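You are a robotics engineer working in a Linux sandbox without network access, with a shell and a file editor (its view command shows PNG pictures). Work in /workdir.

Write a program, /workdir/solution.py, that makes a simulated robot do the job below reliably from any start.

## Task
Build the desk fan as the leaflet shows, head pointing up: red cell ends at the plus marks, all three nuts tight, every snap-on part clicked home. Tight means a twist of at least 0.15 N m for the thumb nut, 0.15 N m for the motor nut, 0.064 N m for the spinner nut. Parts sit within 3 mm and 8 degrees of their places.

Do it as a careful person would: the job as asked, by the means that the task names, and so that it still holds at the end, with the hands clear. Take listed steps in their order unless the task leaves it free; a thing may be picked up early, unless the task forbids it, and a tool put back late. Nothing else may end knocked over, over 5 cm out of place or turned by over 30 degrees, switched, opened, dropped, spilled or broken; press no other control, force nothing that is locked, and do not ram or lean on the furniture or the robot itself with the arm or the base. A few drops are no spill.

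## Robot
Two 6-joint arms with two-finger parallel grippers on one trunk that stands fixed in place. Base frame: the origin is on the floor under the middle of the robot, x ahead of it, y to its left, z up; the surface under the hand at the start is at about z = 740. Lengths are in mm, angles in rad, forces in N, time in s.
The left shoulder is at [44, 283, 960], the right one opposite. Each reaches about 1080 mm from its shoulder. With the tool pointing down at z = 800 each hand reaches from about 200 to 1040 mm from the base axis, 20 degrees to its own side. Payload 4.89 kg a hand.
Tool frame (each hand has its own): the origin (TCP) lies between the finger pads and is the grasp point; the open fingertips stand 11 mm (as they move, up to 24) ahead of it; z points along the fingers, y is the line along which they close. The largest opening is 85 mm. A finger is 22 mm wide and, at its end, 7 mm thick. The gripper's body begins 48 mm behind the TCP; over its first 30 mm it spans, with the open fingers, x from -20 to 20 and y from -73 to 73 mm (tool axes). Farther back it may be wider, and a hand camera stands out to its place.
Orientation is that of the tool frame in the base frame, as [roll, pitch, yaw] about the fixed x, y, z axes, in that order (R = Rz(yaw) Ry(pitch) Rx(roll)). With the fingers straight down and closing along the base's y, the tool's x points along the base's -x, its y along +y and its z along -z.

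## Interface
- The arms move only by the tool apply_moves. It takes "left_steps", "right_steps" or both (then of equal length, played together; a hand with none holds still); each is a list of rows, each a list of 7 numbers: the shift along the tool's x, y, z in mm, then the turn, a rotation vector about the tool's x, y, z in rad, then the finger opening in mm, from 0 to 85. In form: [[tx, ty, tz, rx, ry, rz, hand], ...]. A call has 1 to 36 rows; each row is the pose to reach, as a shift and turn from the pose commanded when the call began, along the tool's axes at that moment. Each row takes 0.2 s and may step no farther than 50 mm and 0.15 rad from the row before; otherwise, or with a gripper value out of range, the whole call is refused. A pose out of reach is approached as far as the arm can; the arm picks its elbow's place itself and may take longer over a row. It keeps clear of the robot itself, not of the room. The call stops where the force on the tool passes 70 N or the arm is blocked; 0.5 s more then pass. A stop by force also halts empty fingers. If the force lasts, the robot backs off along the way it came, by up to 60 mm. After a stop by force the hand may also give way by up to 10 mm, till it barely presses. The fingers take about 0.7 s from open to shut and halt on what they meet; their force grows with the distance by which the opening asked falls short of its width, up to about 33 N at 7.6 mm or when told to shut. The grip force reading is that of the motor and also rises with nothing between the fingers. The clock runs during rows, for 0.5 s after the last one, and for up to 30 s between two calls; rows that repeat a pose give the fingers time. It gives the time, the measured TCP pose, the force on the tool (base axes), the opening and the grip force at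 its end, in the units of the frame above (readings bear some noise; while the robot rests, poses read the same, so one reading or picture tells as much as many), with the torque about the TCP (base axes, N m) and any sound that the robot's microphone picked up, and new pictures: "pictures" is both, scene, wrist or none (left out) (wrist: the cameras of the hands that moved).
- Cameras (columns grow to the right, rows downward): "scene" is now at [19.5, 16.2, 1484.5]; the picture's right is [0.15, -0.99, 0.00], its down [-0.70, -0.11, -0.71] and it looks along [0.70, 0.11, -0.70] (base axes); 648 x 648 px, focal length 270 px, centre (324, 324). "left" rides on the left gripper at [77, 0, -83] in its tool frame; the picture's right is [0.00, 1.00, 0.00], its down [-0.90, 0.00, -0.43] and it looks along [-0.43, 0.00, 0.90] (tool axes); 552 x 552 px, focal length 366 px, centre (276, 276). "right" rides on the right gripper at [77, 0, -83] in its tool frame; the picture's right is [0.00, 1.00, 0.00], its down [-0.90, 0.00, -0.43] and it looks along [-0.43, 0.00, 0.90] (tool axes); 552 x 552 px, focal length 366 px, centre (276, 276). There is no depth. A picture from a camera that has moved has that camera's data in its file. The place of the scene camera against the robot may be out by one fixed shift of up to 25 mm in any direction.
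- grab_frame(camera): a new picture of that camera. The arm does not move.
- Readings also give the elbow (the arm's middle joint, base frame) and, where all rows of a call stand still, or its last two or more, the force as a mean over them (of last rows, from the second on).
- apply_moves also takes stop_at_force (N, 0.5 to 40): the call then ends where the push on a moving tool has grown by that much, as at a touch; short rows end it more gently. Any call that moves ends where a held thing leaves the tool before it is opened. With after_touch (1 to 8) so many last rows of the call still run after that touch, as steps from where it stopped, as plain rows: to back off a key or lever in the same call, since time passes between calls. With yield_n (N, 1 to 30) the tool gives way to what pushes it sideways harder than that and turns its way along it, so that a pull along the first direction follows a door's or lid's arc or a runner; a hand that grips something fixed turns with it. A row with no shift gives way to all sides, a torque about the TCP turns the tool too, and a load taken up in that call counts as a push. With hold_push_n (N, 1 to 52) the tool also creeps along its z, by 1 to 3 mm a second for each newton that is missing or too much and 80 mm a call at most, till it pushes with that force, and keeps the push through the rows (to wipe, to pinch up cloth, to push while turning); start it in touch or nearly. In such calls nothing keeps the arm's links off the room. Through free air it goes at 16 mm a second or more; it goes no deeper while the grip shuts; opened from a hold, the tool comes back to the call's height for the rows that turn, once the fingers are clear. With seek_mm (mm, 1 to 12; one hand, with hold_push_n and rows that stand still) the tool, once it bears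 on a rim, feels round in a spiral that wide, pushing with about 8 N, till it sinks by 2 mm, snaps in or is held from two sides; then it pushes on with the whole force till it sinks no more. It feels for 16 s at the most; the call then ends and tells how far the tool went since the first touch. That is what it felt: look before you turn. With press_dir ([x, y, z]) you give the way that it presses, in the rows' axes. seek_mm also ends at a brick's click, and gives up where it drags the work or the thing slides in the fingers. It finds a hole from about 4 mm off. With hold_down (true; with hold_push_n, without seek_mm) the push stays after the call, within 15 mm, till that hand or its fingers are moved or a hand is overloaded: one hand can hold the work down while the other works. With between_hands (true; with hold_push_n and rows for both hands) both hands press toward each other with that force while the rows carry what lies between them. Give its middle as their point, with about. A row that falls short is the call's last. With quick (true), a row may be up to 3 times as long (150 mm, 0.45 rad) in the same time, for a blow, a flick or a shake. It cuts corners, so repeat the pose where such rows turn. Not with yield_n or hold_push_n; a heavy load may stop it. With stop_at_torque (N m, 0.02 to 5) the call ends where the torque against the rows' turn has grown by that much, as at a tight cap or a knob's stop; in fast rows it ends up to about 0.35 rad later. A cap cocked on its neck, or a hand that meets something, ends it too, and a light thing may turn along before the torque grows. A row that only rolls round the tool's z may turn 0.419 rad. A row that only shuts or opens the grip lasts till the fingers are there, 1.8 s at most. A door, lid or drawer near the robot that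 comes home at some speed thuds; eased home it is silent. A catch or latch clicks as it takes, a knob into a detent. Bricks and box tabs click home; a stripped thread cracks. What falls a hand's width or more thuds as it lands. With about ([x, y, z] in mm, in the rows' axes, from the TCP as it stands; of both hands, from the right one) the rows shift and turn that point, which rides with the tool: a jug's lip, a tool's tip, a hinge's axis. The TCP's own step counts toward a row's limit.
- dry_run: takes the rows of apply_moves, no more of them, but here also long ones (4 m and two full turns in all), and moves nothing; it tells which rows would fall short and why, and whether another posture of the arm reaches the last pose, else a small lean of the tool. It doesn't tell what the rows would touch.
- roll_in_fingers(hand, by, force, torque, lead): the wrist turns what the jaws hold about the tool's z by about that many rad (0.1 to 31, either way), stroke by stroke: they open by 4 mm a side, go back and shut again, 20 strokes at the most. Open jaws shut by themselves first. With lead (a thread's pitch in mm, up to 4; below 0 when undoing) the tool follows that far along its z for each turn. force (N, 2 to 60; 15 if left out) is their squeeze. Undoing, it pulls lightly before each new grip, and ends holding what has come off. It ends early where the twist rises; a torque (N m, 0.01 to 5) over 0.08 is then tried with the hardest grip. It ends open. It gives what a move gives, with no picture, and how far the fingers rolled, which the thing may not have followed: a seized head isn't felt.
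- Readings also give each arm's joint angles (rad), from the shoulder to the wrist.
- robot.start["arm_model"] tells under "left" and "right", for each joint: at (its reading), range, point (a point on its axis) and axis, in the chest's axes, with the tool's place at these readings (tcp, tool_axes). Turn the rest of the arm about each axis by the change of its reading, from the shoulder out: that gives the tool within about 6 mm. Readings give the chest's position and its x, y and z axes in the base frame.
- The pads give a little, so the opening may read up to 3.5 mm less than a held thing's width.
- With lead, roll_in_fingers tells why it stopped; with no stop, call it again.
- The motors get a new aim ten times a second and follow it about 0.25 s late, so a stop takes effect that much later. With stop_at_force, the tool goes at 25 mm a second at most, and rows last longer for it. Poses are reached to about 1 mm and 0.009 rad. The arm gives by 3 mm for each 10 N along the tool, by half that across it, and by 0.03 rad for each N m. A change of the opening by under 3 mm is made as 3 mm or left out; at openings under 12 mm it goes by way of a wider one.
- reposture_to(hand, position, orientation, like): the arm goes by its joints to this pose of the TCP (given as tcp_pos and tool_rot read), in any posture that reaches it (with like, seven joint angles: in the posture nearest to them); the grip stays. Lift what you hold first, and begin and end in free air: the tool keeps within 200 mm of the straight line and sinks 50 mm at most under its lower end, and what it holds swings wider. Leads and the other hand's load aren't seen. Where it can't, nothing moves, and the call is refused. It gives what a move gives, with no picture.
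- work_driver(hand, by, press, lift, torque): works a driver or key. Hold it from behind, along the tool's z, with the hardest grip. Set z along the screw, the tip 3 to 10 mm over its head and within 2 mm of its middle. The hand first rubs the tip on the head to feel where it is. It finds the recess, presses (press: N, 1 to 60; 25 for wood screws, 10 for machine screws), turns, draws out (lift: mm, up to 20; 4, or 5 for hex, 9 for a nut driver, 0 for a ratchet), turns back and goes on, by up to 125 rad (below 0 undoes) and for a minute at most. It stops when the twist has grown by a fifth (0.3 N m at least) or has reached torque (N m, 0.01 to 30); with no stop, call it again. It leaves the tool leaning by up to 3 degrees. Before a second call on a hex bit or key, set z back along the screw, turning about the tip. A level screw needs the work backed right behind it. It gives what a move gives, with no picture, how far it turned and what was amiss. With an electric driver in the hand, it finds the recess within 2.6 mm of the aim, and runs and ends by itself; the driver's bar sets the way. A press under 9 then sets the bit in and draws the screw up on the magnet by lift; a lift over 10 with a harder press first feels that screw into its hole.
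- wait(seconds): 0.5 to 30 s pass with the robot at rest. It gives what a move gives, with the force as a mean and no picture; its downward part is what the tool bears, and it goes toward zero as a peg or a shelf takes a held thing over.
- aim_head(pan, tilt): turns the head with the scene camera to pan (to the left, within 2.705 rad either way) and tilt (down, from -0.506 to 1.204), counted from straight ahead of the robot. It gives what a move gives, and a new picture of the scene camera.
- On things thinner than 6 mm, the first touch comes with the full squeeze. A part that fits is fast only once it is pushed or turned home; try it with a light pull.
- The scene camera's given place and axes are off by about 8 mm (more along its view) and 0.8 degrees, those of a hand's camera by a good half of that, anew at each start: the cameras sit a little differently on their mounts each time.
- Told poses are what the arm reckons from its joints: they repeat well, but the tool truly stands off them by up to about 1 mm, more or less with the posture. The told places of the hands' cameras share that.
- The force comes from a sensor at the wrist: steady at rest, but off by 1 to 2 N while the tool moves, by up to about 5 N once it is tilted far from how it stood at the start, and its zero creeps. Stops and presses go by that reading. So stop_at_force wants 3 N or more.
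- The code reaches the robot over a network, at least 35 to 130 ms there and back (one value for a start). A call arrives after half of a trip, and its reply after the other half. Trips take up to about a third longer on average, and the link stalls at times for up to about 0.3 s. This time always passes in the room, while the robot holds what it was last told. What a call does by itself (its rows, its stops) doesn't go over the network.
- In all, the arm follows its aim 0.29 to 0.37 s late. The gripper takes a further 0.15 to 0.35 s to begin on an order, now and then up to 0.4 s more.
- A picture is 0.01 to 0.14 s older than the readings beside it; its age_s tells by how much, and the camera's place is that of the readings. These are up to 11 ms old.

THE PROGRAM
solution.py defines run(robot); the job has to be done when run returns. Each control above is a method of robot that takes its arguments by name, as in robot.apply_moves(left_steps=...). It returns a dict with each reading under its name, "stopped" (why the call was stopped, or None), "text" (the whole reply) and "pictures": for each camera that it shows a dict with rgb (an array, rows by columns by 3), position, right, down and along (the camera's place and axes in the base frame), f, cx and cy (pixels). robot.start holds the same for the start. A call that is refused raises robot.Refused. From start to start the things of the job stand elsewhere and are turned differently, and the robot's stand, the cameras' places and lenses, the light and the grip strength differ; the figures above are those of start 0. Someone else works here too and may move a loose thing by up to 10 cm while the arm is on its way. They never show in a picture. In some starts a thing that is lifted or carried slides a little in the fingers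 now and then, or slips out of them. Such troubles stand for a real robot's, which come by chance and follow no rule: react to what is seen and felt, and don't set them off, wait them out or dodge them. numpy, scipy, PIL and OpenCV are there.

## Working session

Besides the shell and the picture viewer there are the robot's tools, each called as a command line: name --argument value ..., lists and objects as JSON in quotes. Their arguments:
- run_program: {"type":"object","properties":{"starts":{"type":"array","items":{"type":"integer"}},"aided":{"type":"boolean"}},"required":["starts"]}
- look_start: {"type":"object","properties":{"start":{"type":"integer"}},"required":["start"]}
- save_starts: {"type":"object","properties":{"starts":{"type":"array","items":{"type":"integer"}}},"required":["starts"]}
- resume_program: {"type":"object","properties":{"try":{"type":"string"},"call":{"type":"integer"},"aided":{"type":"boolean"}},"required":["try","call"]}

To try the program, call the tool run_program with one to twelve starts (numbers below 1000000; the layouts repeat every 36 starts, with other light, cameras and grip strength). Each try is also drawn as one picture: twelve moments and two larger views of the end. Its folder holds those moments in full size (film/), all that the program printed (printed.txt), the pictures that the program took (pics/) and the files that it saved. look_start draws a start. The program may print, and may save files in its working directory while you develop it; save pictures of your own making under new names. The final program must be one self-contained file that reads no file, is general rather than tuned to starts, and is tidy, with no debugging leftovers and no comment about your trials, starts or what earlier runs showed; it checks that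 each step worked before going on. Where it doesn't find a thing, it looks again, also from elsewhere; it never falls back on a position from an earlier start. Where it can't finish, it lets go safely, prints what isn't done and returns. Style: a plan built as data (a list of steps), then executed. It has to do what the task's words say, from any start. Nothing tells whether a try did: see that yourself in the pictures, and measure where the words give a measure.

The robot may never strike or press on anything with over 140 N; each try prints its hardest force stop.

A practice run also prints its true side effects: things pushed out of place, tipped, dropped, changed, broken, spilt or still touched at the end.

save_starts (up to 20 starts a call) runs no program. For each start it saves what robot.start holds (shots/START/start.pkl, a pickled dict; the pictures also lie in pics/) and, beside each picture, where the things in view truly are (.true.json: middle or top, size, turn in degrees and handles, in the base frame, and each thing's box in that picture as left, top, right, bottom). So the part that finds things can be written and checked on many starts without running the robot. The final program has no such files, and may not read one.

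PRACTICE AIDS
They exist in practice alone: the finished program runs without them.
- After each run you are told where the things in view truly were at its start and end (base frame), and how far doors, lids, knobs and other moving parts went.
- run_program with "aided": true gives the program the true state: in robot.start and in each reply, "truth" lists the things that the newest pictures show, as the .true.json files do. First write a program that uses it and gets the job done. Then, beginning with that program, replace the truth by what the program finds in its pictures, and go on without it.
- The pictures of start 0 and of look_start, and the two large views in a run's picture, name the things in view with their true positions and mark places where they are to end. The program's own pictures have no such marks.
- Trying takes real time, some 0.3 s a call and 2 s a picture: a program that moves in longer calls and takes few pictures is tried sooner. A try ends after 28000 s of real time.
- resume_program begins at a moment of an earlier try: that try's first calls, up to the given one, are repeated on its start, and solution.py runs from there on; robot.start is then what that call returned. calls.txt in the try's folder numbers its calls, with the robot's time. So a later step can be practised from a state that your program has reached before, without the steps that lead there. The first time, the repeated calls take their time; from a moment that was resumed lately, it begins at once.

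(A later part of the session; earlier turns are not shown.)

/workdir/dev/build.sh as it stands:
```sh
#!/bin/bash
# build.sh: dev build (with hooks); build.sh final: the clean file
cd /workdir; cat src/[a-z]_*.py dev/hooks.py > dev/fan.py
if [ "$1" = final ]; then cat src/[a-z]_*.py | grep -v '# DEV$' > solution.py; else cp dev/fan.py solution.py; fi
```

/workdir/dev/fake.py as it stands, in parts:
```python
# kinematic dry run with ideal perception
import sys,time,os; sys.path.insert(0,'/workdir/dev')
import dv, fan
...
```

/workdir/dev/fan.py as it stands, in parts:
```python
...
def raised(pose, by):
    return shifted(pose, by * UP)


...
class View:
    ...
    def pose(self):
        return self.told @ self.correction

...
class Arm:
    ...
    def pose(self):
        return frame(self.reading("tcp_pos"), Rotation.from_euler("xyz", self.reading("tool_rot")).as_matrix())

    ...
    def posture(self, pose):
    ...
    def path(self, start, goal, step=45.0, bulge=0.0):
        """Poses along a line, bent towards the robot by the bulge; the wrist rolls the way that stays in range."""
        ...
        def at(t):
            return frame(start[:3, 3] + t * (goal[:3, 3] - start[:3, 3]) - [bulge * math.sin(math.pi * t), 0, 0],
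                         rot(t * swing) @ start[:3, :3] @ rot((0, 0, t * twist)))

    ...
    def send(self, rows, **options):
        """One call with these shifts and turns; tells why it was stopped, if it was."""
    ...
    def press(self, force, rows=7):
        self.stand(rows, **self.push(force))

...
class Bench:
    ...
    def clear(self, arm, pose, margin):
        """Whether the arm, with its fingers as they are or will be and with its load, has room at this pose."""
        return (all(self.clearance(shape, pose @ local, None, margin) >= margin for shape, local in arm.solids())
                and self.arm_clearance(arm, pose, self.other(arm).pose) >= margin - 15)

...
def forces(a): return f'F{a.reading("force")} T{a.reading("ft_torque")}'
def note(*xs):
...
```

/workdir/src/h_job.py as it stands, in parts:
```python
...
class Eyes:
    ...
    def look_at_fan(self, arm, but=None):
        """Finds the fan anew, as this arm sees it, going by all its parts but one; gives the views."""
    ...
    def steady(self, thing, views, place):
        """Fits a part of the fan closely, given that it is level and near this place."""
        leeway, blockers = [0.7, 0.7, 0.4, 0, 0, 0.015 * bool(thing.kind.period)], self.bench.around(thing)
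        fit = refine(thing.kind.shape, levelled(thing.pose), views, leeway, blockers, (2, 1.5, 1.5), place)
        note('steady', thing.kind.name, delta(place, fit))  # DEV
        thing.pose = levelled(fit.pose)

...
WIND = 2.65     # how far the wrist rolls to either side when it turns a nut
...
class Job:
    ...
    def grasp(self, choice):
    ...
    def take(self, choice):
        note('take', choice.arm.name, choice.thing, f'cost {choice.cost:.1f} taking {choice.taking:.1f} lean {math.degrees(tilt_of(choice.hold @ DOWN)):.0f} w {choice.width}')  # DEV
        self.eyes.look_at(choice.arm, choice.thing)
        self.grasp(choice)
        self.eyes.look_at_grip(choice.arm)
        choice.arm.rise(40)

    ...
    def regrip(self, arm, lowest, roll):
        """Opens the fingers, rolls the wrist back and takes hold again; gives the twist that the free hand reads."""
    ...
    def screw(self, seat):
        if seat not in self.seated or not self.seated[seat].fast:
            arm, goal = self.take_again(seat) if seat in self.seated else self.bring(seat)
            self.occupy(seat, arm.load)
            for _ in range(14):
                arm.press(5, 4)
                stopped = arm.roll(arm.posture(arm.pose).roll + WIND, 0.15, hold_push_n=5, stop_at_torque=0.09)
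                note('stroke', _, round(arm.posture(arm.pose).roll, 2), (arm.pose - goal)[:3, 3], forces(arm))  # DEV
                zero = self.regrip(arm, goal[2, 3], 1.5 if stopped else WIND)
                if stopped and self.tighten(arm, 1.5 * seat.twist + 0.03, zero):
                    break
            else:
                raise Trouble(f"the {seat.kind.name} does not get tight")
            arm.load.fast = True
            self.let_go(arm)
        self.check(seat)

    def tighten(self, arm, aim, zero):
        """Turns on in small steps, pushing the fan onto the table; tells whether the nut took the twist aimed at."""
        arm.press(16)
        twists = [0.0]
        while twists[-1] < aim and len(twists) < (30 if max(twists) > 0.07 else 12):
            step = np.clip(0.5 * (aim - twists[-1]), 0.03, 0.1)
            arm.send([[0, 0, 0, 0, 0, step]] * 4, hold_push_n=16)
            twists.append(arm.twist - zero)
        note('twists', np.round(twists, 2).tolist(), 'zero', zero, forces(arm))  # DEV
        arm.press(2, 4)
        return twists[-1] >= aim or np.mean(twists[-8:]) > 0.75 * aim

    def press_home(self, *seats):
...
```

```bash
cd /workdir; cp dev/fan.py /tmp/sol_019_nohook.py; dev/build.sh final; for s in 108 109 110 111 112 113 114 115 116 117 118 119; do echo "-- $s"; grep -h -E "twists|reverse|crack|pop" runs/019_start$s/log.txt | sed -e 's/ F\[.*//' -e 's/0\.\([0-9]\)\([],]\)/0.\10\2/g' -e 's/0\.//g' -e 's/,//g' | cut -c1-170; done
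```

```text
-- 108
  [353] twists [00 05 07 08 11 11 13 15 15 19 20 21 23 22 22 25 26] zero 00
  [384] reverse thumb nut 16 [03 02 -08 -16 -17 -17 -13 -12 -12 -12 -10 -09 -08 -07 -07 -08 -07 -05 -04 -04 -03 -04 -02] zero -01
  [411] twists [00 06 08 09 11 12 13 15 16 16 18 18 18 22 23 23 24 20 28] zero -00
  [590] twists [00 27] zero 00
  [621] reverse motor nut 10 [02 -20 -16 -08 -05 -06 -05 -01 -04 -03 -04 -01 -04 -04 -04 -04 -04 -04 -04 00 -05 -05 -05] zero 01
  [641] twists [00 02 -03 03 02 01 03 04 13 24 24 29] zero 00
  [750] twists [00 12 11 11 12 20] zero 00
  [781] reverse spinner nut 10 [02 -11 -10 -10 -10 -10 -08 -09 -07 -07 -05 -05 -04 -03 -02 -01 -03 -03 -01 -02 -02 -02 -02] zero 00
  [810] twists [00 01 01 00 02 00 02 02 03 06 05 07 03 08 10 09 11 10 09 10 19] zero -00
-- 109
  [343] twists [00 08 08 15 10 13 18 15 16 16 17 19 19 24 22 23 27] zero -01
  [374] reverse thumb nut 16 [-01 -17 -20 -16 -15 -16 -11 -11 -10 -10 -08 -08 -09 -08 -08 -07 -05 -04 -04 -04 -04 -03 -04] zero 00
  [399] twists [00 04 06 07 10 13 13 17 16 19 19 19 21 22 24 24 34] zero 00
  [596] twists [00 23 24 28] zero 00
  [627] reverse motor nut 10 [02 -22 -17 -10 -08 -06 -06 -04 -04 -04 -04 -05 -04 -03 -04 -04 -03 -03 -05 -04 -04 -04 -05] zero 01
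  [647] twists [00 02 04 02 03 01 02 05 18 20 22 34] zero 00
  [760] twists [00 12 14] zero -03
  [791] reverse spinner nut 10 [01 -10 -11 -08 -08 -05 -06 -04 -03 -03 -02 -01 00 -02 -02 -02 -01 -02 -01 02 -02 -01 -01] zero -01
  [811] twists [00 02 01 -00 01 01 02 01 -00 02 04 03] zero -01
  [825] twists [00 12 12 16] zero -02
  [856] reverse spinner nut 16 [01 -11 -13 -12 -10 -11 -10 -11 -08 -07 -06 -06 -04 -05 -03 -05 -04 -02 -05 -04 -03 -04 -03] zero 00
  [876] twists [00 04 03 02 04 03 04 02 03 04 07 07] zero -03
  [889] twists [00 12 15] zero -03
  [920] reverse spinner nut 16 [-01 -11 -10 -14 -12 -11 -05 -08 -07 -08 -07 -07 -05 -03 -02 -03 -03 -04 -04 -02 -04 -04 -04] zero -00
  [940] twists [00 -03 -01 00 01 00 00 02 05 04 05 05] zero -01
  [953] twists [00 10 17] zero -01
  [984] reverse spinner nut 16 [-04 -12 -12 -12 -11 -11 -09 -07 -07 -05 -04 -03 -02 -02 -02 -02 -03 -02 -03 -02 -02 00 -01] zero -01
  [1012] twists [00 11 11 10 14] zero -00
  [1043] reverse spinner nut 10 [00 -10 -12 -12 -12 -09 -09 -08 -09 -05 -04 -05 -02 -02 -01 -02 -02 -03 -02 -02 -01 -01 -02] zero -01
  [1075] twists [00 01 01 00 03 01 01 03 04 06 07 08 06 06 08 10 11 11 12 12 12 11 12 34] zero -02
-- 110
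  [523] twists [00 06 09 11 11 11 13 14 13 19 17 15 15 13 10 03 22 20 24 24 24 25 26] zero -02
  [554] reverse thumb nut 16 [01 -05 -04 -08 -05 -02 -31 -39 -47 -43 -38 -36 -32 -29 -27 -22 -18 -13 -12 -14 -13 -14 -10] zero -03
  [570] twists [00 10 10 11 15 20 22 28] zero -02
  [773] twists [00 22 24 28] zero 02
  [804] reverse motor nut 16 [-03 -22 -16 -10 -06 -06 -05 -03 -04 -04 -05 -04 -04 -04 -03 -03 -05 -02 -03 -02 -02 -03 -03] zero 02
  [823] twists [00 06 05 05 04 04 04 10 13 23 28] zero 00
  [943] twists [00 11 13] zero 05
  [974] reverse spinner nut 16 [03 -11 -12 -12 -10 -07 -09 -08 -08 -06 -05 -03 -01 -02 -03 -05 -03 -04 -03 -02 -01 -03 -01] zero 06
  [1004] twists [00 02 01 02 02 02 03 03 03 05 08 08 07 08 10 12 11 11 12 12 10 35] zero 06
-- 111
  [356] twists [00 04 07 08 11 12 14 14 12 12 06 06 17 20 23 17 18 23 21 27] zero 01
  [387] reverse thumb nut 10 [-03 -19 -17 -17 -17 -16 -15 -14 -12 -21 -11 -12 -12 -09 -09 -07 -06 -07 -06 -05 -08 -05 -04] zero 03
  [405] twists [00 04 07 09 08 11 14 10 09 27] zero 02
  [611] twists [00 10 12 20 21 31] zero -01
  [642] reverse motor nut 16 [03 -07 00 -18 -15 -13 -09 -06 -03 -04 -01 -03 -03 -03 -05 -03 -02 -02 -02 -03 -03 -02 -03] zero -01
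  [660] twists [00 04 06 06 04 05 05 17 24 27] zero -02
  [809] twists [00 -02 01 11 14] zero -02
  [840] reverse spinner nut 16 [-10 -08 -09 -06 -05 -05 -04 -02 00 00 02 -01 01 01 00 02 -01 02 -01 00 02 01 -01] zero -04
  [860] twists [00 -02 00 01 -01 02 00 -01 00 03 06 04] zero 00
  [878] twists [00 -10 10 12 09 11 11 25] zero -02
  [909] reverse spinner nut 10 [-00 -10 -11 -10 -10 -08 -07 -07 -07 -04 -06 -02 -00 -01 -01 -05 -02 -00 -00 -03 01 -03 -01] zero -02
  [940] twists [00 01 01 -01 01 02 -00 01 04 04 06 08 09 08 07 08 10 09 10 11 09 08 24] zero -01
-- 112
  [338] twists [00 06 10 08 12 11 18 16 15 19 20 21 24 23 25 27] zero -03
  [369] reverse thumb nut 10 [01 -16 -15 -11 -04 -07 -18 -19 -18 -18 -13 -14 -15 -11 -11 -12 -11 -09 -07 -08 -09 -04 -07] zero -00
  [392] twists [00 08 09 11 10 14 17 18 17 18 22 21 19 22 27] zero -02
  [589] twists [00 22 26] zero -01
  [620] reverse motor nut 16 [03 -13 -12 -07 -07 -05 -05 -04 -04 -04 -04 -04 -05 -03 -04 -04 -04 -02 -03 -04 -02 -00 -04] zero -02
  [639] twists [00 02 03 03 02 00 03 03 17 23 26] zero -02
  [766] twists [00 11 02 10 07 08 03 -01 08 20] zero -01
  [797] reverse spinner nut 10 [01 -10 -10 -12 -10 -10 -08 -07 -06 -07 -02 -05 00 02 00 -01 00 -01 -02 00 -01 00 -02] zero -03
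  [817] twists [00 -02 00 -01 -02 -01 -02 -04 03 04 03 04] zero 00
  [837] twists [00 03 02 08 10 09 09 08 10 14] zero -03
  [868] reverse spinner nut 16 [-01 -11 -12 -11 -08 -09 -07 -07 -04 -03 -03 -02 -01 -01 01 -03 00 -01 00 -01 -01 01 -02] zero -03
  [888] twists [00 02 02 01 01 00 01 03 02 02 03 04] zero -02
  [909] twists [00 09 08 10 11 09 08 06 03 -03 20] zero -00
  [940] reverse spinner nut 16 [01 -09 -09 -10 -11 -08 -05 -06 -05 -06 -03 -05 -02 00 -01 -02 01 -01 01 00 00 -01 01] zero -03
  [960] twists [00 -01 -02 02 00 01 00 02 01 01 05 06] zero -01
  [973] twists [00 12 16] zero -02
  [1004] reverse spinner nut 16 [00 -15 -12 -11 -12 -11 -11 -08 -06 -06 -06 -02 -03 -04 -03 -03 -04 -01 -03 01 -04 -02 -04] zero -01
  [1024] twists [00 02 01 01 -01 00 00 02 02 02 03 -05] zero -01
  [1041] twists [00 -03 08 08 03 12 13] zero -03
  [1072] reverse spinner nut 16 [-02 -06 -07 -05 -06 -05 -03 -01 01 02 02 -02 00 -02 00 -01 00 01 01 00 -01 01 00] zero -04
  [1092] twists [00 02 01 01 03 00 02 04 02 00 02 05] zero -03
  [1111] twists [00 10 -01 03 01 12 11 11 13] zero -03
  [1142] reverse spinner nut 16 [-01 -11 -12 -09 -10 -10 -07 -07 -05 -05 -04 -02 -01 00 -04 -03 -02 -03 -03 00 -02 -03 -03] zero -02
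  [1162] twists [00 03 01 01 02 03 -00 -03 01 03 04 06] zero -03
  [1178] twists [00 12 10 11 12 13] zero -04
  [1209] reverse spinner nut 10 [01 -10 -10 -11 -10 -07 -07 -02 -05 -05 -02 -00 -01 -03 -02 -03 -00 -00 02 -00 -01 01 -00] zero -04
  [1229] twists [00 01 01 01 00 00 -02 00 01 01 04 06] zero -02
  [1263] twists [00 10 12 12 07 02 -00 06 12 12 14] zero -03
  [1294] reverse spinner nut 16 [01 -12 -11 -13 -12 -08 -10 -06 -07 -08 -06 -04 -04 -03 -02 -03 -03 -03 -02 -03 -04 -04 -02] zero -02
  [1314] twists [00 02 -00 01 01 02 01 -00 -00 02 05 -05] zero -02
  [1329] twists [00 10 09 11 14] zero -02
  [1360] reverse spinner nut 16 [-00 -12 -11 -09 -10 -11 -09 -10 -06 -07 -03 -03 -03 -02 -01 -01 -02 -05 -02 -02 01 -03 -02] zero -02
  [1380] twists [00 00 -01 02 02 -01 -02 02 04 02 -05 05] zero -02
  [1394] twists [00 10 12 15] zero -02
  [1425] reverse spinner nut 10 [-00 -15 -12 -13 -10 -10 -08 -09 -07 -06 -05 -03 -01 -02 -01 -03 -03 01 -01 -02 -02 -02 -04] zero -01
  [1445] twists [00 -01 00 01 -01 01 00 00 03 05 02 00] zero -00
  [1460] twists [00 09 11 09 15] zero -02
  [1491] reverse spinner nut 10 [00 -11 -12 -14 -10 -08 -09 -07 -08 -05 -05 -04 -02 02 -02 -03 00 -01 02 -01 00 -01 -02] zero -02
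  [1511] twists [00 04 -01 02 00 01 02 03 04 03 05 00] zero -02
  [1533] twists [00 11 12 10 11 10 09 08 05 01 06 17] zero -01
  [1564] reverse spinner nut 16 [-00 -11 -13 -11 -11 -08 -10 -08 -05 -05 -05 -04 -04 -04 -04 -03 -02 -02 -00 -01 -00 -00 -02] zero -02
  [1584] twists [00 -02 -01 02 01 01 00 02 03 -01 01 07] zero -01
  [1596] twists [00 19] zero -02
  [1627] reverse spinner nut 10 [-01 -13 -14 -16 -13 -12 -10 -12 -08 -08 -06 -06 -04 -02 -03 -04 -04 -02 -05 -03 -03 -04 -03] zero -00
  [1647] twists [00 -01 -00 -00 -00 -01 01 02 02 -05 06 05] zero -01
  [1668] twists [00 10 05 11 11 11 09 07 04 -04 22] zero -02
  [1699] reverse spinner nut 10 [01 -10 -11 -10 -09 -06 -06 -05 -07 -06 -04 -02 -01 00 00 00 01 01 -01 00 00 00 00] zero -03
  [1719] twists [00 01 02 02 02 00 03 02 03 01 -04 06] zero -02
  [1740] twists [00 10 10 11 11 10 08 05 04 -02 21] zero -01
  [1771] reverse spinner nut 10 [02 -08 -09 -10 -09 -08 -07 -05 -04 -06 -03 -05 -02 -00 -01 -00 -01 -02 -01 -00 -03 -00 -00] zero -03
  [1805] twists [00 03 03 02 03 01 -01 -03 -01 06 07 08 06 08 06 05 08 08 07 09 11 10 10 11 12 25] zero -02
-- 113
  [330] twists [00 11 09 13 21 13 16 18 19 19 18 23 20 23 28] zero -04
  [361] reverse thumb nut 10 [04 -13 -13 -13 -14 -10 -09 -09 -07 -06 -07 -06 -04 -04 -05 -06 -05 -04 -02 -01 -03 -04 -01] zero -02
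  [392] twists [00 02 02 03 07 07 15 11 13 13 16 17 21 23 22 24 23 19 20 16 11 14 27] zero 01
  [587] twists [00 19 26] zero 01
  [618] reverse motor nut 16 [01 -20 -15 -08 -07 -04 -04 -03 -03 -03 -02 -04 -03 -03 -04 -03 -04 -04 -04 -03 -02 -02 -03] zero 01
  [638] twists [00 02 02 01 01 02 01 04 10 20 21 26] zero 02
  [751] twists [00 12 13] zero 02
  [782] reverse spinner nut 16 [03 -04 -09 -10 -09 -09 -08 -05 -06 -05 -03 -03 -02 -01 -02 -01 01 02 -01 00 02 01 01] zero -01
  [802] twists [00 02 02 04 05 03 05 02 04 06 05 06] zero 00
  [815] twists [00 09 13] zero 02
  [846] reverse spinner nut 16 [-01 -02 -10 -10 -11 -11 -09 -10 -07 -06 -07 -07 -04 -02 -02 -03 -04 -04 -01 -02 -03 -05 -03] zero 02
  [866] twists [00 -02 -01 02 -04 00 01 03 04 05 05 05] zero 03
  [881] twists [00 09 11 12 41] zero 01
  [912] reverse spinner nut 16 [08 -12 -09 -11 -09 -11 -08 -08 -09 -07 -04 -04 -03 -02 -02 -01 -02 -02 -03 -01 -02 -00 -01] zero 02
  [947] twists [00 10 12 25] zero 01
  [978] reverse spinner nut 16 [08 -09 -10 -12 -13 -13 -09 -09 -08 -08 -06 -06 -04 -03 -02 -01 -03 -01 -02 -05 -02 -05 -02] zero 02
  [1004] twists [00 02 02 00 01 02 02 07 05 04 05 09 09 06 09 11 11 14] zero 01
-- 114
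  [491] twists [00 07 09 11 12 14 13 14 13 11 08 17 19 20 18 21 25 21 24 24 25 25 33] zero -03
  [522] reverse thumb nut 16 [00 -21 -19 -16 -14 -16 -10 -12 -11 -11 -09 -10 -09 -10 -07 -09 -06 -02 -04 -03 -03 -02 -03] zero -03
  [551] twists [00 05 05 08 13 20 11 14 15 11 02 16 19 20 19 23 21 25 22 25 27] zero -02
  [748] twists [00 18 20 29] zero -00
  [779] reverse motor nut 10 [02 -20 -15 -09 -06 -04 -05 -04 -03 -01 -02 -02 -02 -03 -04 -04 02 -03 -02 -05 -03 -03 -02] zero -00
  [798] twists [00 -00 03 03 02 -01 01 06 17 25 37] zero 01
  [903] twists [00 13] zero -01
  [934] reverse spinner nut 16 [02 -11 -11 -10 -11 -09 -08 -07 -05 -05 -05 -03 -02 00 -03 -03 -04 00 00 01 -01 -01 -03] zero -00
  [954] twists [00 01 01 00 00 00 -01 -02 02 04 04 05] zero 01
  [969] twists [00 10 12 12 25] zero -02
  [1000] reverse spinner nut 16 [00 -14 -13 -13 -12 -11 -09 -07 -07 -05 -06 -05 -04 -03 -02 -02 -05 -02 -03 -04 00 -03 -05] zero 00
  [1020] twists [00 01 -02 00 -01 00 00 03 02 05 06 05] zero 01
  [1038] twists [00 11 10 09 08 00 10 13] zero -02
  [1069] reverse spinner nut 10 [-01 -11 -11 -11 -12 -11 -08 -09 -09 -01 -04 02 -03 -02 -03 -03 -02 -05 -03 -02 00 -01 -02] zero -01
  [1089] twists [00 01 00 00 00 00 00 01 04 04 05 06] zero -01
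  [1102] twists [00 10 15] zero -01
  [1133] reverse spinner nut 10 [00 -13 -12 -12 -12 -10 -08 -07 -05 -05 -05 -04 -04 -03 -01 -03 -03 -02 -03 -01 -02 -04 -03] zero -01
  [1153] twists [00 -01 -01 01 01 00 00 01 01 02 04 05] zero -00
  [1172] twists [00 09 09 07 04 11 10 11 19] zero -02
  [1203] reverse spinner nut 10 [01 -10 -10 -09 -08 -07 -07 -07 -05 -03 -04 -03 -00 01 -00 01 02 -01 -00 -01 -00 -01 -01] zero -02
  [1231] twists [00 00 -01 01 00 00 02 04 04 05 08 07 06 07 07 10 08 10 12 13] zero 00
-- 115
  [342] twists [00 01 04 04 05 11 10 10 14 16 17 16 13 20 26] zero 03
  [373] reverse thumb nut 10 [00 -17 -17 -14 -15 -10 -10 -12 -10 -10 -08 -08 -10 -04 -08 -04 -05 -03 -02 -05 -03 -01 -02] zero 00
  [401] twists [00 05 06 10 09 11 15 14 11 15 18 19 19 25 22 21 24 22 25 28] zero -00
  [622] twists [00 21 14 07 39] zero -01
  [653] reverse motor nut 10 [02 -21 -16 -18 -24 -17 -07 -08 -02 -01 -02 -02 -02 -01 -02 -03 -02 -04 -02 -02 -02 00 -04] zero 00
  [670] twists [00 05 05 06 04 04 09 22 27] zero -02
  [787] twists [00 -01 00 01 00 01 -01 02 03 02 01 -02] zero 01
  [806] twists [00 10 13] zero -00
  [837] reverse spinner nut 10 [03 -04 03 -08 -10 -09 -11 -09 -09 -07 -10 -07 -06 -04 -03 -03 -00 -01 03 -02 -03 -01 -04] zero 01
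  [864] twists [00 03 02 02 02 05 06 07 08 06 08 09 09 09 12 12 12 12 14] zero -01
-- 116
  [335] twists [00 06 07 09 12 10 14 15 13 11 10 08 15 13 20 21 22 21 23 26] zero -01
  [366] reverse thumb nut 16 [00 -10 -13 -11 -12 01 -22 -20 -23 -34 -46 -46 -45 -33 -32 -30 -26 -20 -20 -19 -12 -12 -11] zero 00
  [381] twists [00 09 16 19 21 24 26] zero -01
  [583] twists [00 16 23 28] zero 01
  [614] reverse motor nut 16 [-02 -24 -13 -12 -04 -01 -02 -02 -03 -02 00 01 -01 -01 -02 01 -04 -03 -04 -01 -03 -03 -01] zero -02
  [634] twists [00 02 03 01 03 02 03 05 17 20 24 33] zero 00
  [760] twists [00 -06 06 09 08 08 11 12 18] zero 00
  [791] reverse spinner nut 10 [00 -12 -12 -12 -03 -13 -08 -07 -10 -09 -09 -07 -05 -04 -04 -04 -05 -03 -04 -05 -05 -06 -03] zero 02
  [811] twists [00 03 03 01 01 01 01 00 02 05 07 05] zero -01
  [824] twists [00 08 13] zero 01
  [855] reverse spinner nut 10 [01 -12 -13 -09 -10 -11 -12 -03 -07 -10 -05 -06 -06 -01 -05 -03 -04 -04 -05 -04 -05 -04 -04] zero 02
  [875] twists [00 03 04 03 -01 03 06 -00 01 -00 -01 03] zero -02
  [889] twists [00 07 09 13] zero 01
  [920] reverse spinner nut 16 [-01 -13 -11 -11 -12 -10 -10 -09 -07 -01 -06 -06 -05 -04 -05 -04 -05 -05 -03 -02 01 -02 -01] zero 01
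  [940] twists [00 -01 02 01 -01 -01 -01 -01 00 03 04 06] zero 01
  [955] twists [00 00 09 10 13] zero -00
  [986] reverse spinner nut 16 [01 -10 -06 -11 -11 -09 00 -07 -08 -06 -06 -04 -04 -02 -03 00 -03 -03 -02 00 -02 -04 -03] zero 01
  [1006] twists [00 00 -02 00 -01 -01 01 -04 02 -07 02 04] zero 02
  [1019] twists [00 12 21] zero -01
  [1050] reverse spinner nut 16 [01 -11 -09 -11 -10 -08 -09 -06 -09 -06 -06 -02 -01 -02 00 00 -01 -02 01 02 -01 -01 01] zero -01
  [1070] twists [00 00 -02 -02 00 00 -02 00 00 03 03 03] zero 02
  [1090] twists [00 07 06 03 02 -06 05 05 05 18] zero 02
  [1121] reverse spinner nut 10 [01 -07 -07 -06 -05 -07 -05 -05 -04 -02 -02 -01 -00 01 01 02 -01 -00 -00 -00 -01 -00 -01] zero -02
  [1141] twists [00 02 -01 -01 -01 00 02 00 02 04 05 04] zero 01
  [1155] twists [00 11 12 20] zero -01
  [1186] reverse spinner nut 16 [02 -10 -11 -11 -11 -08 -08 -08 -08 -05 -03 -04 01 00 -02 00 01 00 -01 00 01 02 -01] zero 00
  [1206] twists [00 01 01 01 02 01 00 04 02 05 03 04] zero 00
-- 117
  [381] twists [00 07 07 09 12 12 13 15 16 17 18 20 22 22 23 26] zero 00
  [412] reverse thumb nut 16 [03 -05 -04 -10 -17 -15 -16 -14 -16 -13 -12 -10 -08 -07 -06 -05 -07 -07 -05 -04 -05 -06 -04] zero 01
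  [437] twists [00 06 07 07 08 10 17 13 15 23 20 20 22 21 24 25 28] zero 01
  [634] twists [00 34] zero -02
  [665] reverse motor nut 10 [-01 -20 -13 -11 -10 -06 -05 -05 -04 -04 -04 -05 -04 -04 -03 -02 -03 -03 -04 -04 -05 -04 -05] zero -01
  [684] twists [00 01 01 01 02 02 04 05 18 21 26] zero -02
  [799] twists [00 11 11 11 43] zero 00
  [830] reverse spinner nut 16 [09 -07 -10 -09 -10 -10 -10 -06 -06 -06 -06 -04 -03 -03 -01 -01 -01 -01 -01 -01 -01 -03 -02] zero 00
  [850] twists [00 01 03 02 01 02 02 03 05 02 07 06] zero 00
  [863] twists [00 08 13] zero 00
  [894] reverse spinner nut 16 [02 -11 -11 -12 -12 -08 -10 -08 -05 -05 -04 -04 -02 -02 00 -01 -02 -02 -02 -02 -01 01 00] zero 00
  [914] twists [00 02 01 02 00 -02 02 02 03 04 06 07] zero 01
  [928] twists [00 01 07 13] zero 02
  [959] reverse spinner nut 10 [00 -11 -10 -10 -09 -08 -09 -07 -05 -04 -04 -04 -01 -02 02 -01 -01 -01 -01 00 -01 01 00] zero 00
  [979] twists [00 01 -04 01 00 02 01 03 05 06 06 06] zero 01
  [994] twists [00 01 07 10 22] zero 02
  [1025] reverse spinner nut 10 [01 -10 -10 -11 -04 -08 -08 -04 -04 -02 -03 -01 -02 -01 -02 00 00 00 01 00 01 00 00] zero -01
  [1065] twists [00 09 08 09 11 11 10 11 34] zero 02
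  [1096] reverse spinner nut 16 [-03 -12 -13 -13 -10 -13 -09 -09 -08 -05 -06 -06 -03 -03 -02 -03 -05 -04 -03 -03 -03 -04 -02] zero 02
  [1123] twists [00 01 03 02 03 03 01 02 04 05 08 07 07 09 10 08 10 12 13] zero 00
-- 118
  [408] twists [00 05 07 10 09 13 17 13 17 20 20 19 19 18 20 22 20 19 16 17 16 12 -02 22 26] zero -00
  [439] reverse thumb nut 10 [-01 -15 -14 -07 -11 -08 -12 -12 -17 -15 -15 -13 -13 -15 -13 -10 -08 -05 -02 -03 -04 -03 -02] zero 00
  [461] twists [00 09 10 11 14 14 17 16 19 20 20 22 24 44] zero -01
  [656] twists [00 18 23 29] zero 00
  [687] reverse motor nut 10 [03 -20 -15 -09 -08 -06 -03 -03 -04 -02 -02 -00 -02 -03 02 -00 -02 -03 -03 -03 -01 -02 -02] zero -01
  [707] twists [00 01 01 02 00 02 01 -02 08 17 23 29] zero 01
  [823] twists [00 11 11 09 01 23] zero -03
  [854] reverse spinner nut 16 [-03 -12 -12 -10 -10 -09 -09 -08 -07 -07 -04 -04 -02 -02 -02 -03 -02 -03 -02 -02 -01 -02 -03] zero -02
  [874] twists [00 02 01 01 01 01 01 01 03 03 05 05] zero -02
  [892] twists [00 10 11 10 05 04 03 17] zero -02
  [923] reverse spinner nut 10 [01 -12 -10 -11 -04 -12 -10 -09 -07 -06 -06 -05 -03 -04 -04 -02 -02 -03 -03 -03 -03 -03 -03] zero -01
  [943] twists [00 01 02 02 00 01 01 01 -01 05 06 06] zero -03
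  [962] twists [00 10 10 10 10 07 06 04 14] zero -03
  [993] reverse spinner nut 10 [00 -10 -11 -10 -10 -08 -08 -07 -07 -06 -04 -03 01 -01 -01 -01 -01 00 -02 -01 -01 01 -02] zero -03
  [1025] twists [00 01 01 03 01 01 02 01 02 03 04 07 06 06 08 09 09 11 10 10 12 11 11 18] zero -03
-- 119
  [384] twists [00 06 05 08 10 14 19 11 14 15 17 19 20 22 20 24 25 25 27] zero 01
  [415] reverse thumb nut 10 [00 -17 -19 -16 -11 -14 -12 -14 -12 -14 -08 -10 -08 -09 -14 -08 -06 -06 -05 -04 -04 -03 -03] zero 00
  [440] twists [00 04 05 08 08 10 11 13 14 17 19 16 15 21 23 24 27] zero 02
  [648] twists [00 24 32] zero 02
  [679] reverse motor nut 10 [03 -20 -16 -09 -07 -04 -03 -03 -02 -03 -02 -03 -02 03 -03 -02 -02 -02 01 -02 -03 -03 -03] zero 02
  [699] twists [00 02 03 -00 02 03 03 04 19 20 25 31] zero 02
  [823] twists [00 11 10 11 11 12 18] zero 01
  [854] reverse spinner nut 16 [02 -09 -10 -06 -05 02 -09 -10 -11 -10 -09 -08 -06 -04 -05 -03 02 -01 -01 -01 -02 -01 -02] zero 01
  [881] twists [00 01 01 01 02 03 06 06 07 08 08 08 09 10 11 10 11 11 29] zero 02
```

```bash
cd /workdir; tail -32 runs/019_start116/log.txt | cut -c1-220; echo; grep -n -B8 -A14 "spinner nut slipped" runs/019_start109/log.txt | grep -v -E "twists|reverse" | cut -c1-200
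```

```text
  [1215] fan base(741.7,127.1,740.3 y-85.6 t0.0) [ 2.09  4.15 -0.03] r[-0.   0.  -0.1] s0.21/1435 spun [4.71 5.43 0.02] r[-0.   0.  -7.1] s0.29/1449 [0.38 0.59]
  [1221] fan base(741.7,127.1,740.3 y-85.6 t0.0) [5.31 6.08 0.09] r[-0.   0.  -0.7] s0.44/1548 spun [5.44 5.92 0.12] r[-0.   0.  -5.6] s0.62/1556 [0.71 1.19]
  [1227] fan base(747.2,133.0,740.4 y-91.2 t0.0) [ 0.06 -0.01 -0.04] r[-0. -0. -0.] s0.57/1430 spun [ 0.06 -0.01 -0.07] r[-0. -0. -0.] s0.56/1431 [1.06 1.05]
  [1227] check spinner nut (-0.3,-0.1,0.1 y0.0 t1.1) 0.76 219 0.76 
  [1227] steady spinner nut [-0.13 -0.22 -0.03] r[-0. -0.  0.] s0.73/219
>> spinner nut: the left hand has no room.
== spinner nut @1228 t=2269 cpu=136 mem=274 11:28
  [1234] fan base(747.2,133.0,740.4 y-91.2 t0.0) [ 0.2   0.07 -0.11] r[-0. -0.  0.] s0.57/1428 spun [ 0.22  0.08 -0.15] r[-0. -0.  0.] s0.57/1428 [1.04 1.04]
  [1234] check spinner nut (-0.2,-0.1,-0.1 y0.0 t0.9) 0.81 219 0.81 
  [1234] steady spinner nut [-0.06 -0.23 -0.08] r[ 0. -0.  0.] s0.76/220
>> spinner nut: the left hand has no room.
== spinner nut @1235 t=2281 cpu=138 mem=274 11:28
  [1241] fan base(747.4,133.1,740.3 y-91.2 t0.0) [-0.08  0.03  0.  ] r[-0. -0.  0.] s0.58/1427 spun [-0.08  0.03  0.01] r[-0. -0.  0.] s0.58/1427 [1.08 1.08]
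  [1241] check spinner nut (-0.1,-0.1,-0.2 y0.0 t1.7) 0.76 219 0.76 
  [1241] steady spinner nut [-0.12 -0.17 -0.12] r[ 0. -0.  0.] s0.75/219
>> spinner nut: the left hand has no room.
== spinner nut @1242 t=2293 cpu=140 mem=274 11:28
  [1248] fan base(747.4,133.1,740.3 y-91.2 t0.0) [0.04 0.07 0.01] r[-0. -0. -0.] s0.58/1428 spun [0.04 0.09 0.02] r[-0. -0. -0.] s0.58/1428 [1.07 1.06]
  [1248] check spinner nut (-0.1,-0.1,0.0 y0.0 t1.4) 0.82 219 0.82 
  [1248] steady spinner nut [-0.1  -0.2   0.01] r[ 0. -0.  0.] s0.77/219
>> spinner nut: the left hand has no room.
== spinner nut @1249 t=2305 cpu=141 mem=274 11:28
  [1255] fan base(747.4,133.2,740.3 y-91.2 t0.0) [-0.07 -0.18  0.02] r[-0. -0.  0.] s0.57/1427 spun [-0.07 -0.22  0.02] r[-0. -0.  0.] s0.57/1427 [1.06 1.07]
  [1255] check spinner nut (-0.1,-0.1,0.2 y0.0 t1.4) 0.80 219 0.80 
  [1255] steady spinner nut [-0.14 -0.21  0.  ] r[ 0. -0.  0.] s0.75/220
>> spinner nut: the left hand has no room.
== spinner nut @1256 t=2317 cpu=143 mem=274 11:28
  [1262] fan base(747.3,133.0,740.3 y-91.2 t0.0) [0.03 0.03 0.04] r[-0. -0.  0.] s0.57/1426 spun [0.02 0.03 0.07] r[-0. -0.  0.] s0.57/1426 [1.06 1.05]
  [1262] check spinner nut (-0.1,-0.1,0.1 y0.0 t1.6) 0.81 219 0.81 
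  [1262] steady spinner nut [-0.08 -0.18  0.02] r[ 0. -0. -0.] s0.76/221
>> spinner nut: the left hand has no room.
>> Not done: spinner nut, domed guard, first push pin, second push pin, push pins pushed home, hub plug, pivot caps still home.

295-  [879] stroke 9 0.61 [ 1.7  -0.35  2.1 ] F[0.8 0.1 0.9] T[ 0.11  0.08 -0.13]
299-  [943] ! stopped in row 4 (left hand): the torque grew by the amount asked; the commanded pose is now the measured one
300-  [943] stroke 10 0.58 [ 2.5  -1.15  3.8 ] F[ 1.2 -2.   0.3] T[ 0.13  0.05 -0.14]
303:>> spinner nut: the spinner nut slipped out of the fingers.
304-  [986] ! stopped in row 3 (left hand): the held thing left the tool; the commanded pose is now the measured one
305->> Trouble: the left arm was stopped: stopped in row 3 (left hand): the held thing left the tool; the commanded pose is now the measured one.
306-== spinner nut @987 t=1938 cpu=127 mem=277 11:16
307-  [993] fan base(643.4,187.8,739.6 y-87.4 t0.0) [ 4.56 -1.29 -0.09] r[ 0.   0.  -0.1] s0.33/1585 spun [ 4.42 -1.05 -0.16] r[  0.   0. -15.] s0.70/1603 [0.46 1.47]
308-  [993] check spinner nut (0.4,-0.3,0.2 y0.0 t0.4) 0.81 219 0.81 
309-  [993] steady spinner nut [ 0.26 -0.36  0.  ] r[-0. -0.  0.] s0.83/219
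310-  [998] gripped 25.60 off [ 0.67 -0.    0.26] open 1.50 F[ 0.  -1.3  0.7] T[0.16 0.1  0.  ]
311-  [1000] ! stopped in row 7 (left hand): the torque grew by the amount asked; the commanded pose is now the measured one
312-  [1000] stroke 0 -1.37 [-1.1  -0.2   0.15] F[ 0.1 -0.5  0.9] T[ 0.09  0.05 -0.11]
316-  [1084] fan base(647.8,186.8,739.5 y-102.4 t0.0) [ 0.31 -0.26  0.05] r[ 0.   0.  -0.3] s0.72/1442 spun [ 0.32 -0.29  0.06] r[ 0.   0.  -0.4] s0.73/1442 [1.41 1.43]
317-  [1084] check spinner nut (-0.2,-0.4,0.1 y5.6 t0.5) 0.81 220 0.81 
```

```bash
cd /workdir && sed -n 1,175p src/g_room.py
```

```text
# --------------------------------------------------------------------------- room to move, and ways to take hold

FINGERTIPS = Grip(0, 0)
SLANT = 1.1     # how far the tool may lean to right a thing
ATTITUDES = ((0, 0), (0.25, 3), (-0.25, 3), (math.pi / 2, 14), (-math.pi / 2, 14), (math.pi, 28))   # tilts, their costs


def crowding(clearance):
    return 8 / (clearance + 1.2) - 0.6 if clearance > -0.6 else math.inf


def arms_apart(a, b):
    """The room between two sets of balls."""
    return (np.linalg.norm(a[0][:, None] - b[0], axis=2) - a[1][:, None] - b[1]).min()


def pinched(points, offset, tip):
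    """The middle and width of what pads at this offset and depth close on, if it would stay between them."""
    outside = np.maximum(np.abs(points[:, 0] - offset) - 9, points[:, 2] - tip + 2)
    held, near = points[outside < 0], points[outside < 4.6]
    if len(held):
        low, high = held[:, 1].min(), held[:, 1].max()
        a, b = held[held[:, 1] < low + 0.5, ::2], held[held[:, 1] > high - 0.5, ::2]
        opposed = np.maximum(a.min(0) - b.max(0), b.min(0) - a.max(0)).max() < 1 + 0.1 * (high - low)
        if opposed and np.ptp(near[:, 1]) - 0.7 < high - low < 68:
            return (low + high) / 2, high - low
    return None


@dataclass
class Choice:
    """Which arm holds a thing how, and where it sets it down."""
    cost: float
    taking: float           # the part of the cost that comes of where the thing lies
    arm: Arm
    thing: Thing
    width: float
    hold: np.ndarray        # the tool's pose in the thing's frame
    place: np.ndarray


class Bench:
    """The things on the table, and the room that they leave."""

    def __init__(self, arms, things=()):
        self.arms, self.things = arms, list(things)
        self.places, self.inland = np.zeros((0, 2)), np.zeros(0)    # places on the table, and how far from its edge

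    def map_table(self, chart):
        inland = ndimage.distance_transform_edt(np.pad(chart.bench, 1))[1:-1:4, 1:-1:4] * chart.STEP
        self.places, self.inland = chart.low + 4 * chart.STEP * np.argwhere(inland)[:, ::-1], inland[inland > 0]

    def other(self, arm):
        return self.arms[arm is self.arms[0]]

    def standing(self):
        return [thing for thing in self.things if not thing.lost and all(thing is not arm.load for arm in self.arms)]

    def fan(self):
        return [thing for thing in self.things if thing.fitted]

    def loose(self, kind=None):
        return [thing for thing in self.standing() if not thing.fitted and kind in (None, thing.kind)]

    def fitted(self, kind):
        return next(thing for thing in self.fan() if thing.kind is kind)

    def whole_fan(self, but=None):
        """The fan as one shape, its pose, and the solids that may hide some of it."""
        base, parts = self.fitted(BASE), [thing for thing in self.fan() if thing is not but]
        others = [t for t in self.standing() if t not in parts and gap(t.pose, base.pose)[0] < t.kind.radius + 160]
        return Group((t.kind.shape, inv(base.pose) @ t.pose) for t in parts), base.pose, [t.solid for t in others]

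    def shift_fan(self, pose):
        change = levelled(pose) @ inv(self.fitted(BASE).pose)
        for thing in self.fan():
            thing.pose = levelled(change @ thing.pose)

    def on_fan(self, thing):
        return math.dist(thing.position[:2], self.fitted(BASE).position[:2]) < 100 and thing.position[2] > TABLE_Z + 3

    def missing(self):
        return [kind for kind in KINDS for _ in range(kind.count - sum(t.kind is kind for t in self.things))]

    def around(self, thing):
        """The solids that may hide some of the thing."""
        return [other.solid for other in self.standing() if other is not thing
                and math.dist(other.position[:2], thing.position[:2]) < other.kind.radius + thing.kind.radius + 90]

    def top(self, things):
        return max([thing.top for thing in things if thing.kind is not LEAFLET] + [TABLE_Z])

    def clearance(self, shape, pose, but=None, enough=12.0):
        """How far the shape at this pose is from the things, up to what is enough."""
        (low, high), back, best = shape.extent, inv(pose), enough
        middle, size = apply(pose, (low + high) / 2), np.linalg.norm(high - low) / 2 + enough
        for thing in self.standing():
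            if thing is not but and math.dist(thing.position[:2], middle[:2]) < size + thing.reach:
                points = apply(back @ thing.pose, thing.kind.shape.draped if thing.fitted else thing.kind.shape.cloud)
                points = points[((points > low - best) & (points < high + best)).all(1)]
                best = min(best, shape.distance(points).min(initial=best))
        return best

    def arm_clearance(self, arm, pose, other_pose):
        """How far the arm is from the other arm, and its limbs from the table and the things."""
        balls = arm.balls(pose)
        centres, radii = (part[:-len(HAND_BALLS)] for part in balls)
        low = (centres[:, 2] - radii).min()
        tall = [thing for thing in self.standing() if thing.top > low - 15 or thing.kind is LEAFLET]
        return min([arms_apart(balls, self.other(arm).balls(other_pose)), low - TABLE_Z]
                   + [(thing.distance(centres) - radii).min() for thing in tall])

    def clear(self, arm, pose, margin):
        """Whether the arm, with its fingers as they are or will be and with its load, has room at this pose."""
        return (all(self.clearance(shape, pose @ local, None, margin) >= margin for shape, local in arm.solids())
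                and self.arm_clearance(arm, pose, self.other(arm).pose) >= margin - 15)

    def clear_over(self, arm, pose, floor=TABLE_Z):
        """The lowest pose over this one at which the hand has room and is above the floor with its load."""
        lowest = min(shape.lowest(pose @ local) for shape, local in arm.solids())
        for by in max(0, floor - lowest) + np.arange(0, 200, 8):
            if self.clear(arm, arm.within_reach(raised(pose, by)), 12):
                return raised(pose, by)
        raise Trouble(f"the {arm.name} hand has no room")

    def route(self, arm, goal):
        """The lowest way up, across and down on which the hand and its load keep clear of everything."""
        start, floor = arm.pose, self.top(self.loose()) + 10
        low = max(self.clear_over(arm, pose, floor)[2, 3] for pose in (start, goal))
        for margin, height, bulge in product((11, 4), np.arange(low, max(low + 1, 1070), 16), (0, 120)):
            a, b = (arm.within_reach(raised(pose, height - pose[2, 3])) for pose in (start, goal))
            if all(self.clear(arm, pose, margin) for pose in arm.path(a, b, 15, bulge)):
                up, down = arm.column(start, start[2, 3], height, 30), arm.column(goal, height, goal[2, 3], 30)
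                return up + up[-1:] + arm.path(a, b, 45, bulge) + [b for _ in down[:1]] + down
        raise Trouble(f"the {arm.name} arm has no clear way")

    def ease(self, arm, pose, width, spreads, but):
        """The cost of taking hold or letting go at this pose, and the best opening for it."""
        strain = arm.strain(pose)
        if strain == math.inf or self.arm_clearance(arm, pose, self.other(arm).home) < 10:
            return math.inf, width + spreads[-1]
        strain += crowding(self.clearance(hand_shapes(round(width))[0], pose, but)) / 2
        best = math.inf, width + spreads[-1]
        for spread in spreads:
            if strain + 14 / spread < best[0]:
                cost = sum(crowding(self.clearance(shape, pose, but)) for shape in hand_shapes(round(width + spread)))
                best = min(best, (strain + cost + 14 / spread, width + spread))
        return best

    def taking(self, arm, pose, width, thing):
        return self.ease(arm, pose, width, (15, 10, 6), thing)

    def leaving(self, arm, pose, width, thing):
        return self.ease(arm, pose, width, (11, 7, 4), thing)

    def easiest(self, ways):
        """The best choice among these ways, each with its own cost, an arm, a thing, a width, a hold and places."""
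        best, limit, known = None, math.inf, {}
        bounds = [own + arm.strain(thing.pose @ hold) for own, arm, thing, _, hold, _ in ways]
        for k in np.argsort(bounds, kind="stable"):
            own, arm, thing, width, hold, places = ways[k]
            if bounds[k] + 2.3 >= limit:
                break
            taking = own + self.taking(arm, thing.pose @ hold, width, thing)[0]
            if taking + 1.3 < limit and self.holds_clear(thing.kind, width, hold):
                for place in places:
                    key = arm, thing, width, (np.round(place @ hold, 2) + 0.0).tobytes()
                    if key not in known:
                        known[key] = self.leaving(arm, place @ hold, width, thing)[0]
                    if taking + known[key] < limit:
                        limit = taking + known[key]
                        best = Choice(limit, taking, arm, thing, width, hold, place)
        return best
```

```bash
cd /workdir && cat > /tmp/ed3.py <<'EOF'
import sys
sys.path.insert(0,'/workdir/dev'); from sub import sub
sub('src/h_job.py',
'''        self.grasp(choice)
        self.eyes.fan_views.clear()
        return choice.arm, raised(''','''        self.eyes.steady(nut, self.eyes.look_at_fan(choice.arm), nut.pose)
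        self.eyes.fan_views.clear()
        self.grasp(choice)
        return choice.arm, raised(''',
'''                zero = self.regrip(arm, goal[2, 3], 1.5 if stopped else WIND)
                if stopped and self.tighten(arm, 1.5 * seat.twist + 0.03, zero):
                    break
''','''                if not stopped:
                    self.regrip(arm, goal[2, 3], WIND)
                elif self.tighten(arm, goal[2, 3], 1.5 * seat.twist + 0.03):
                    break
''',
'''    def tighten(self, arm, aim, zero):
        """Turns on in small steps, pushing the fan onto the table; tells whether the nut took the twist aimed at."""
        arm.press(16)
        twists = [0.0]
        while twists[-1] < aim and len(twists) < (30 if max(twists) > 0.07 else 12):
            step = np.clip(0.5 * (aim - twists[-1]), 0.03, 0.1)
            arm.send([[0, 0, 0, 0, 0, step]] * 4, hold_push_n=16)
            twists.append(arm.twist - zero)
        note('twists', np.round(twists, 2).tolist(), 'zero', zero, forces(arm))  # DEV
        arm.press(2, 4)
        return twists[-1] >= aim or np.mean(twists[-8:]) > 0.75 * aim
''','''    def tighten(self, arm, lowest, aim):
        """Tells whether the nut has taken the twist aimed at, and then meets a new grip with it from the first."""
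        for again in range(4):
            zero = self.regrip(arm, lowest, max(arm.posture(arm.pose).roll + 0.01, -1) if again else 1.5)
            twists = self.twist_on(arm, aim, zero, 0.04 if again else 0.1)
            if twists[-1] < aim and np.mean(twists[-8:]) < 0.75 * aim:
                return False
            if again and np.median(twists[1:]) > 0.7 * aim:
                return True
        return False

    def twist_on(self, arm, aim, zero, longest):
        """Turns in small steps till the twist is at the aim, pushing the fan onto the table; gives the twists."""
        arm.press(14)
        twists = [0.0]
        heights = [arm.pose[2, 3]]  # DEV
        while twists[-1] < aim and len(twists) < (30 if max(twists) > 0.07 else 12):
            step = np.clip(0.5 * (aim - twists[-1]), 0.03, longest)
            arm.send([[0, 0, 0, 0, 0, step]] * 4, hold_push_n=14)
            twists.append(arm.twist - zero)
            heights.append(arm.pose[2, 3])  # DEV
        note('twists', np.round(twists, 2).tolist(), 'zero', zero, 'sank', np.round(heights[0] - np.array(heights[1:]), 1).tolist())  # DEV
        arm.press(2, 4)
        return twists
''')
EOF
python3 /tmp/ed3.py; dev/build.sh; grep -n "twist\|torque" dev/fake.py | head; cd dev && timeout 500 python3 fake.py 0 2>&1 | grep -E "twists|built|Not done|BUG|>>"
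```

```text
13:        for h in HANDS: d.update({h+'_tcp_pos':s.T[h][:3,3],h+'_tool_rot':Rotation.from_matrix(s.T[h][:3,:3]).as_euler('xyz'),h+'_gripper_width':s.w[h],h+'_force':[0,0,0],h+'_ft_torque':[0,0,s.tz]})
32:            if o.get('stop_at_torque'):
34:                if s.strokes%5==0: st='torque'
Not done: thumb nut, motor guard, first pivot cap, second pivot cap, pivot caps pushed home, motor, motor nut, rotor, spinner nut, domed guard, first push pin, second push pin, push pins pushed home, hub plug, pivot caps still home.
```

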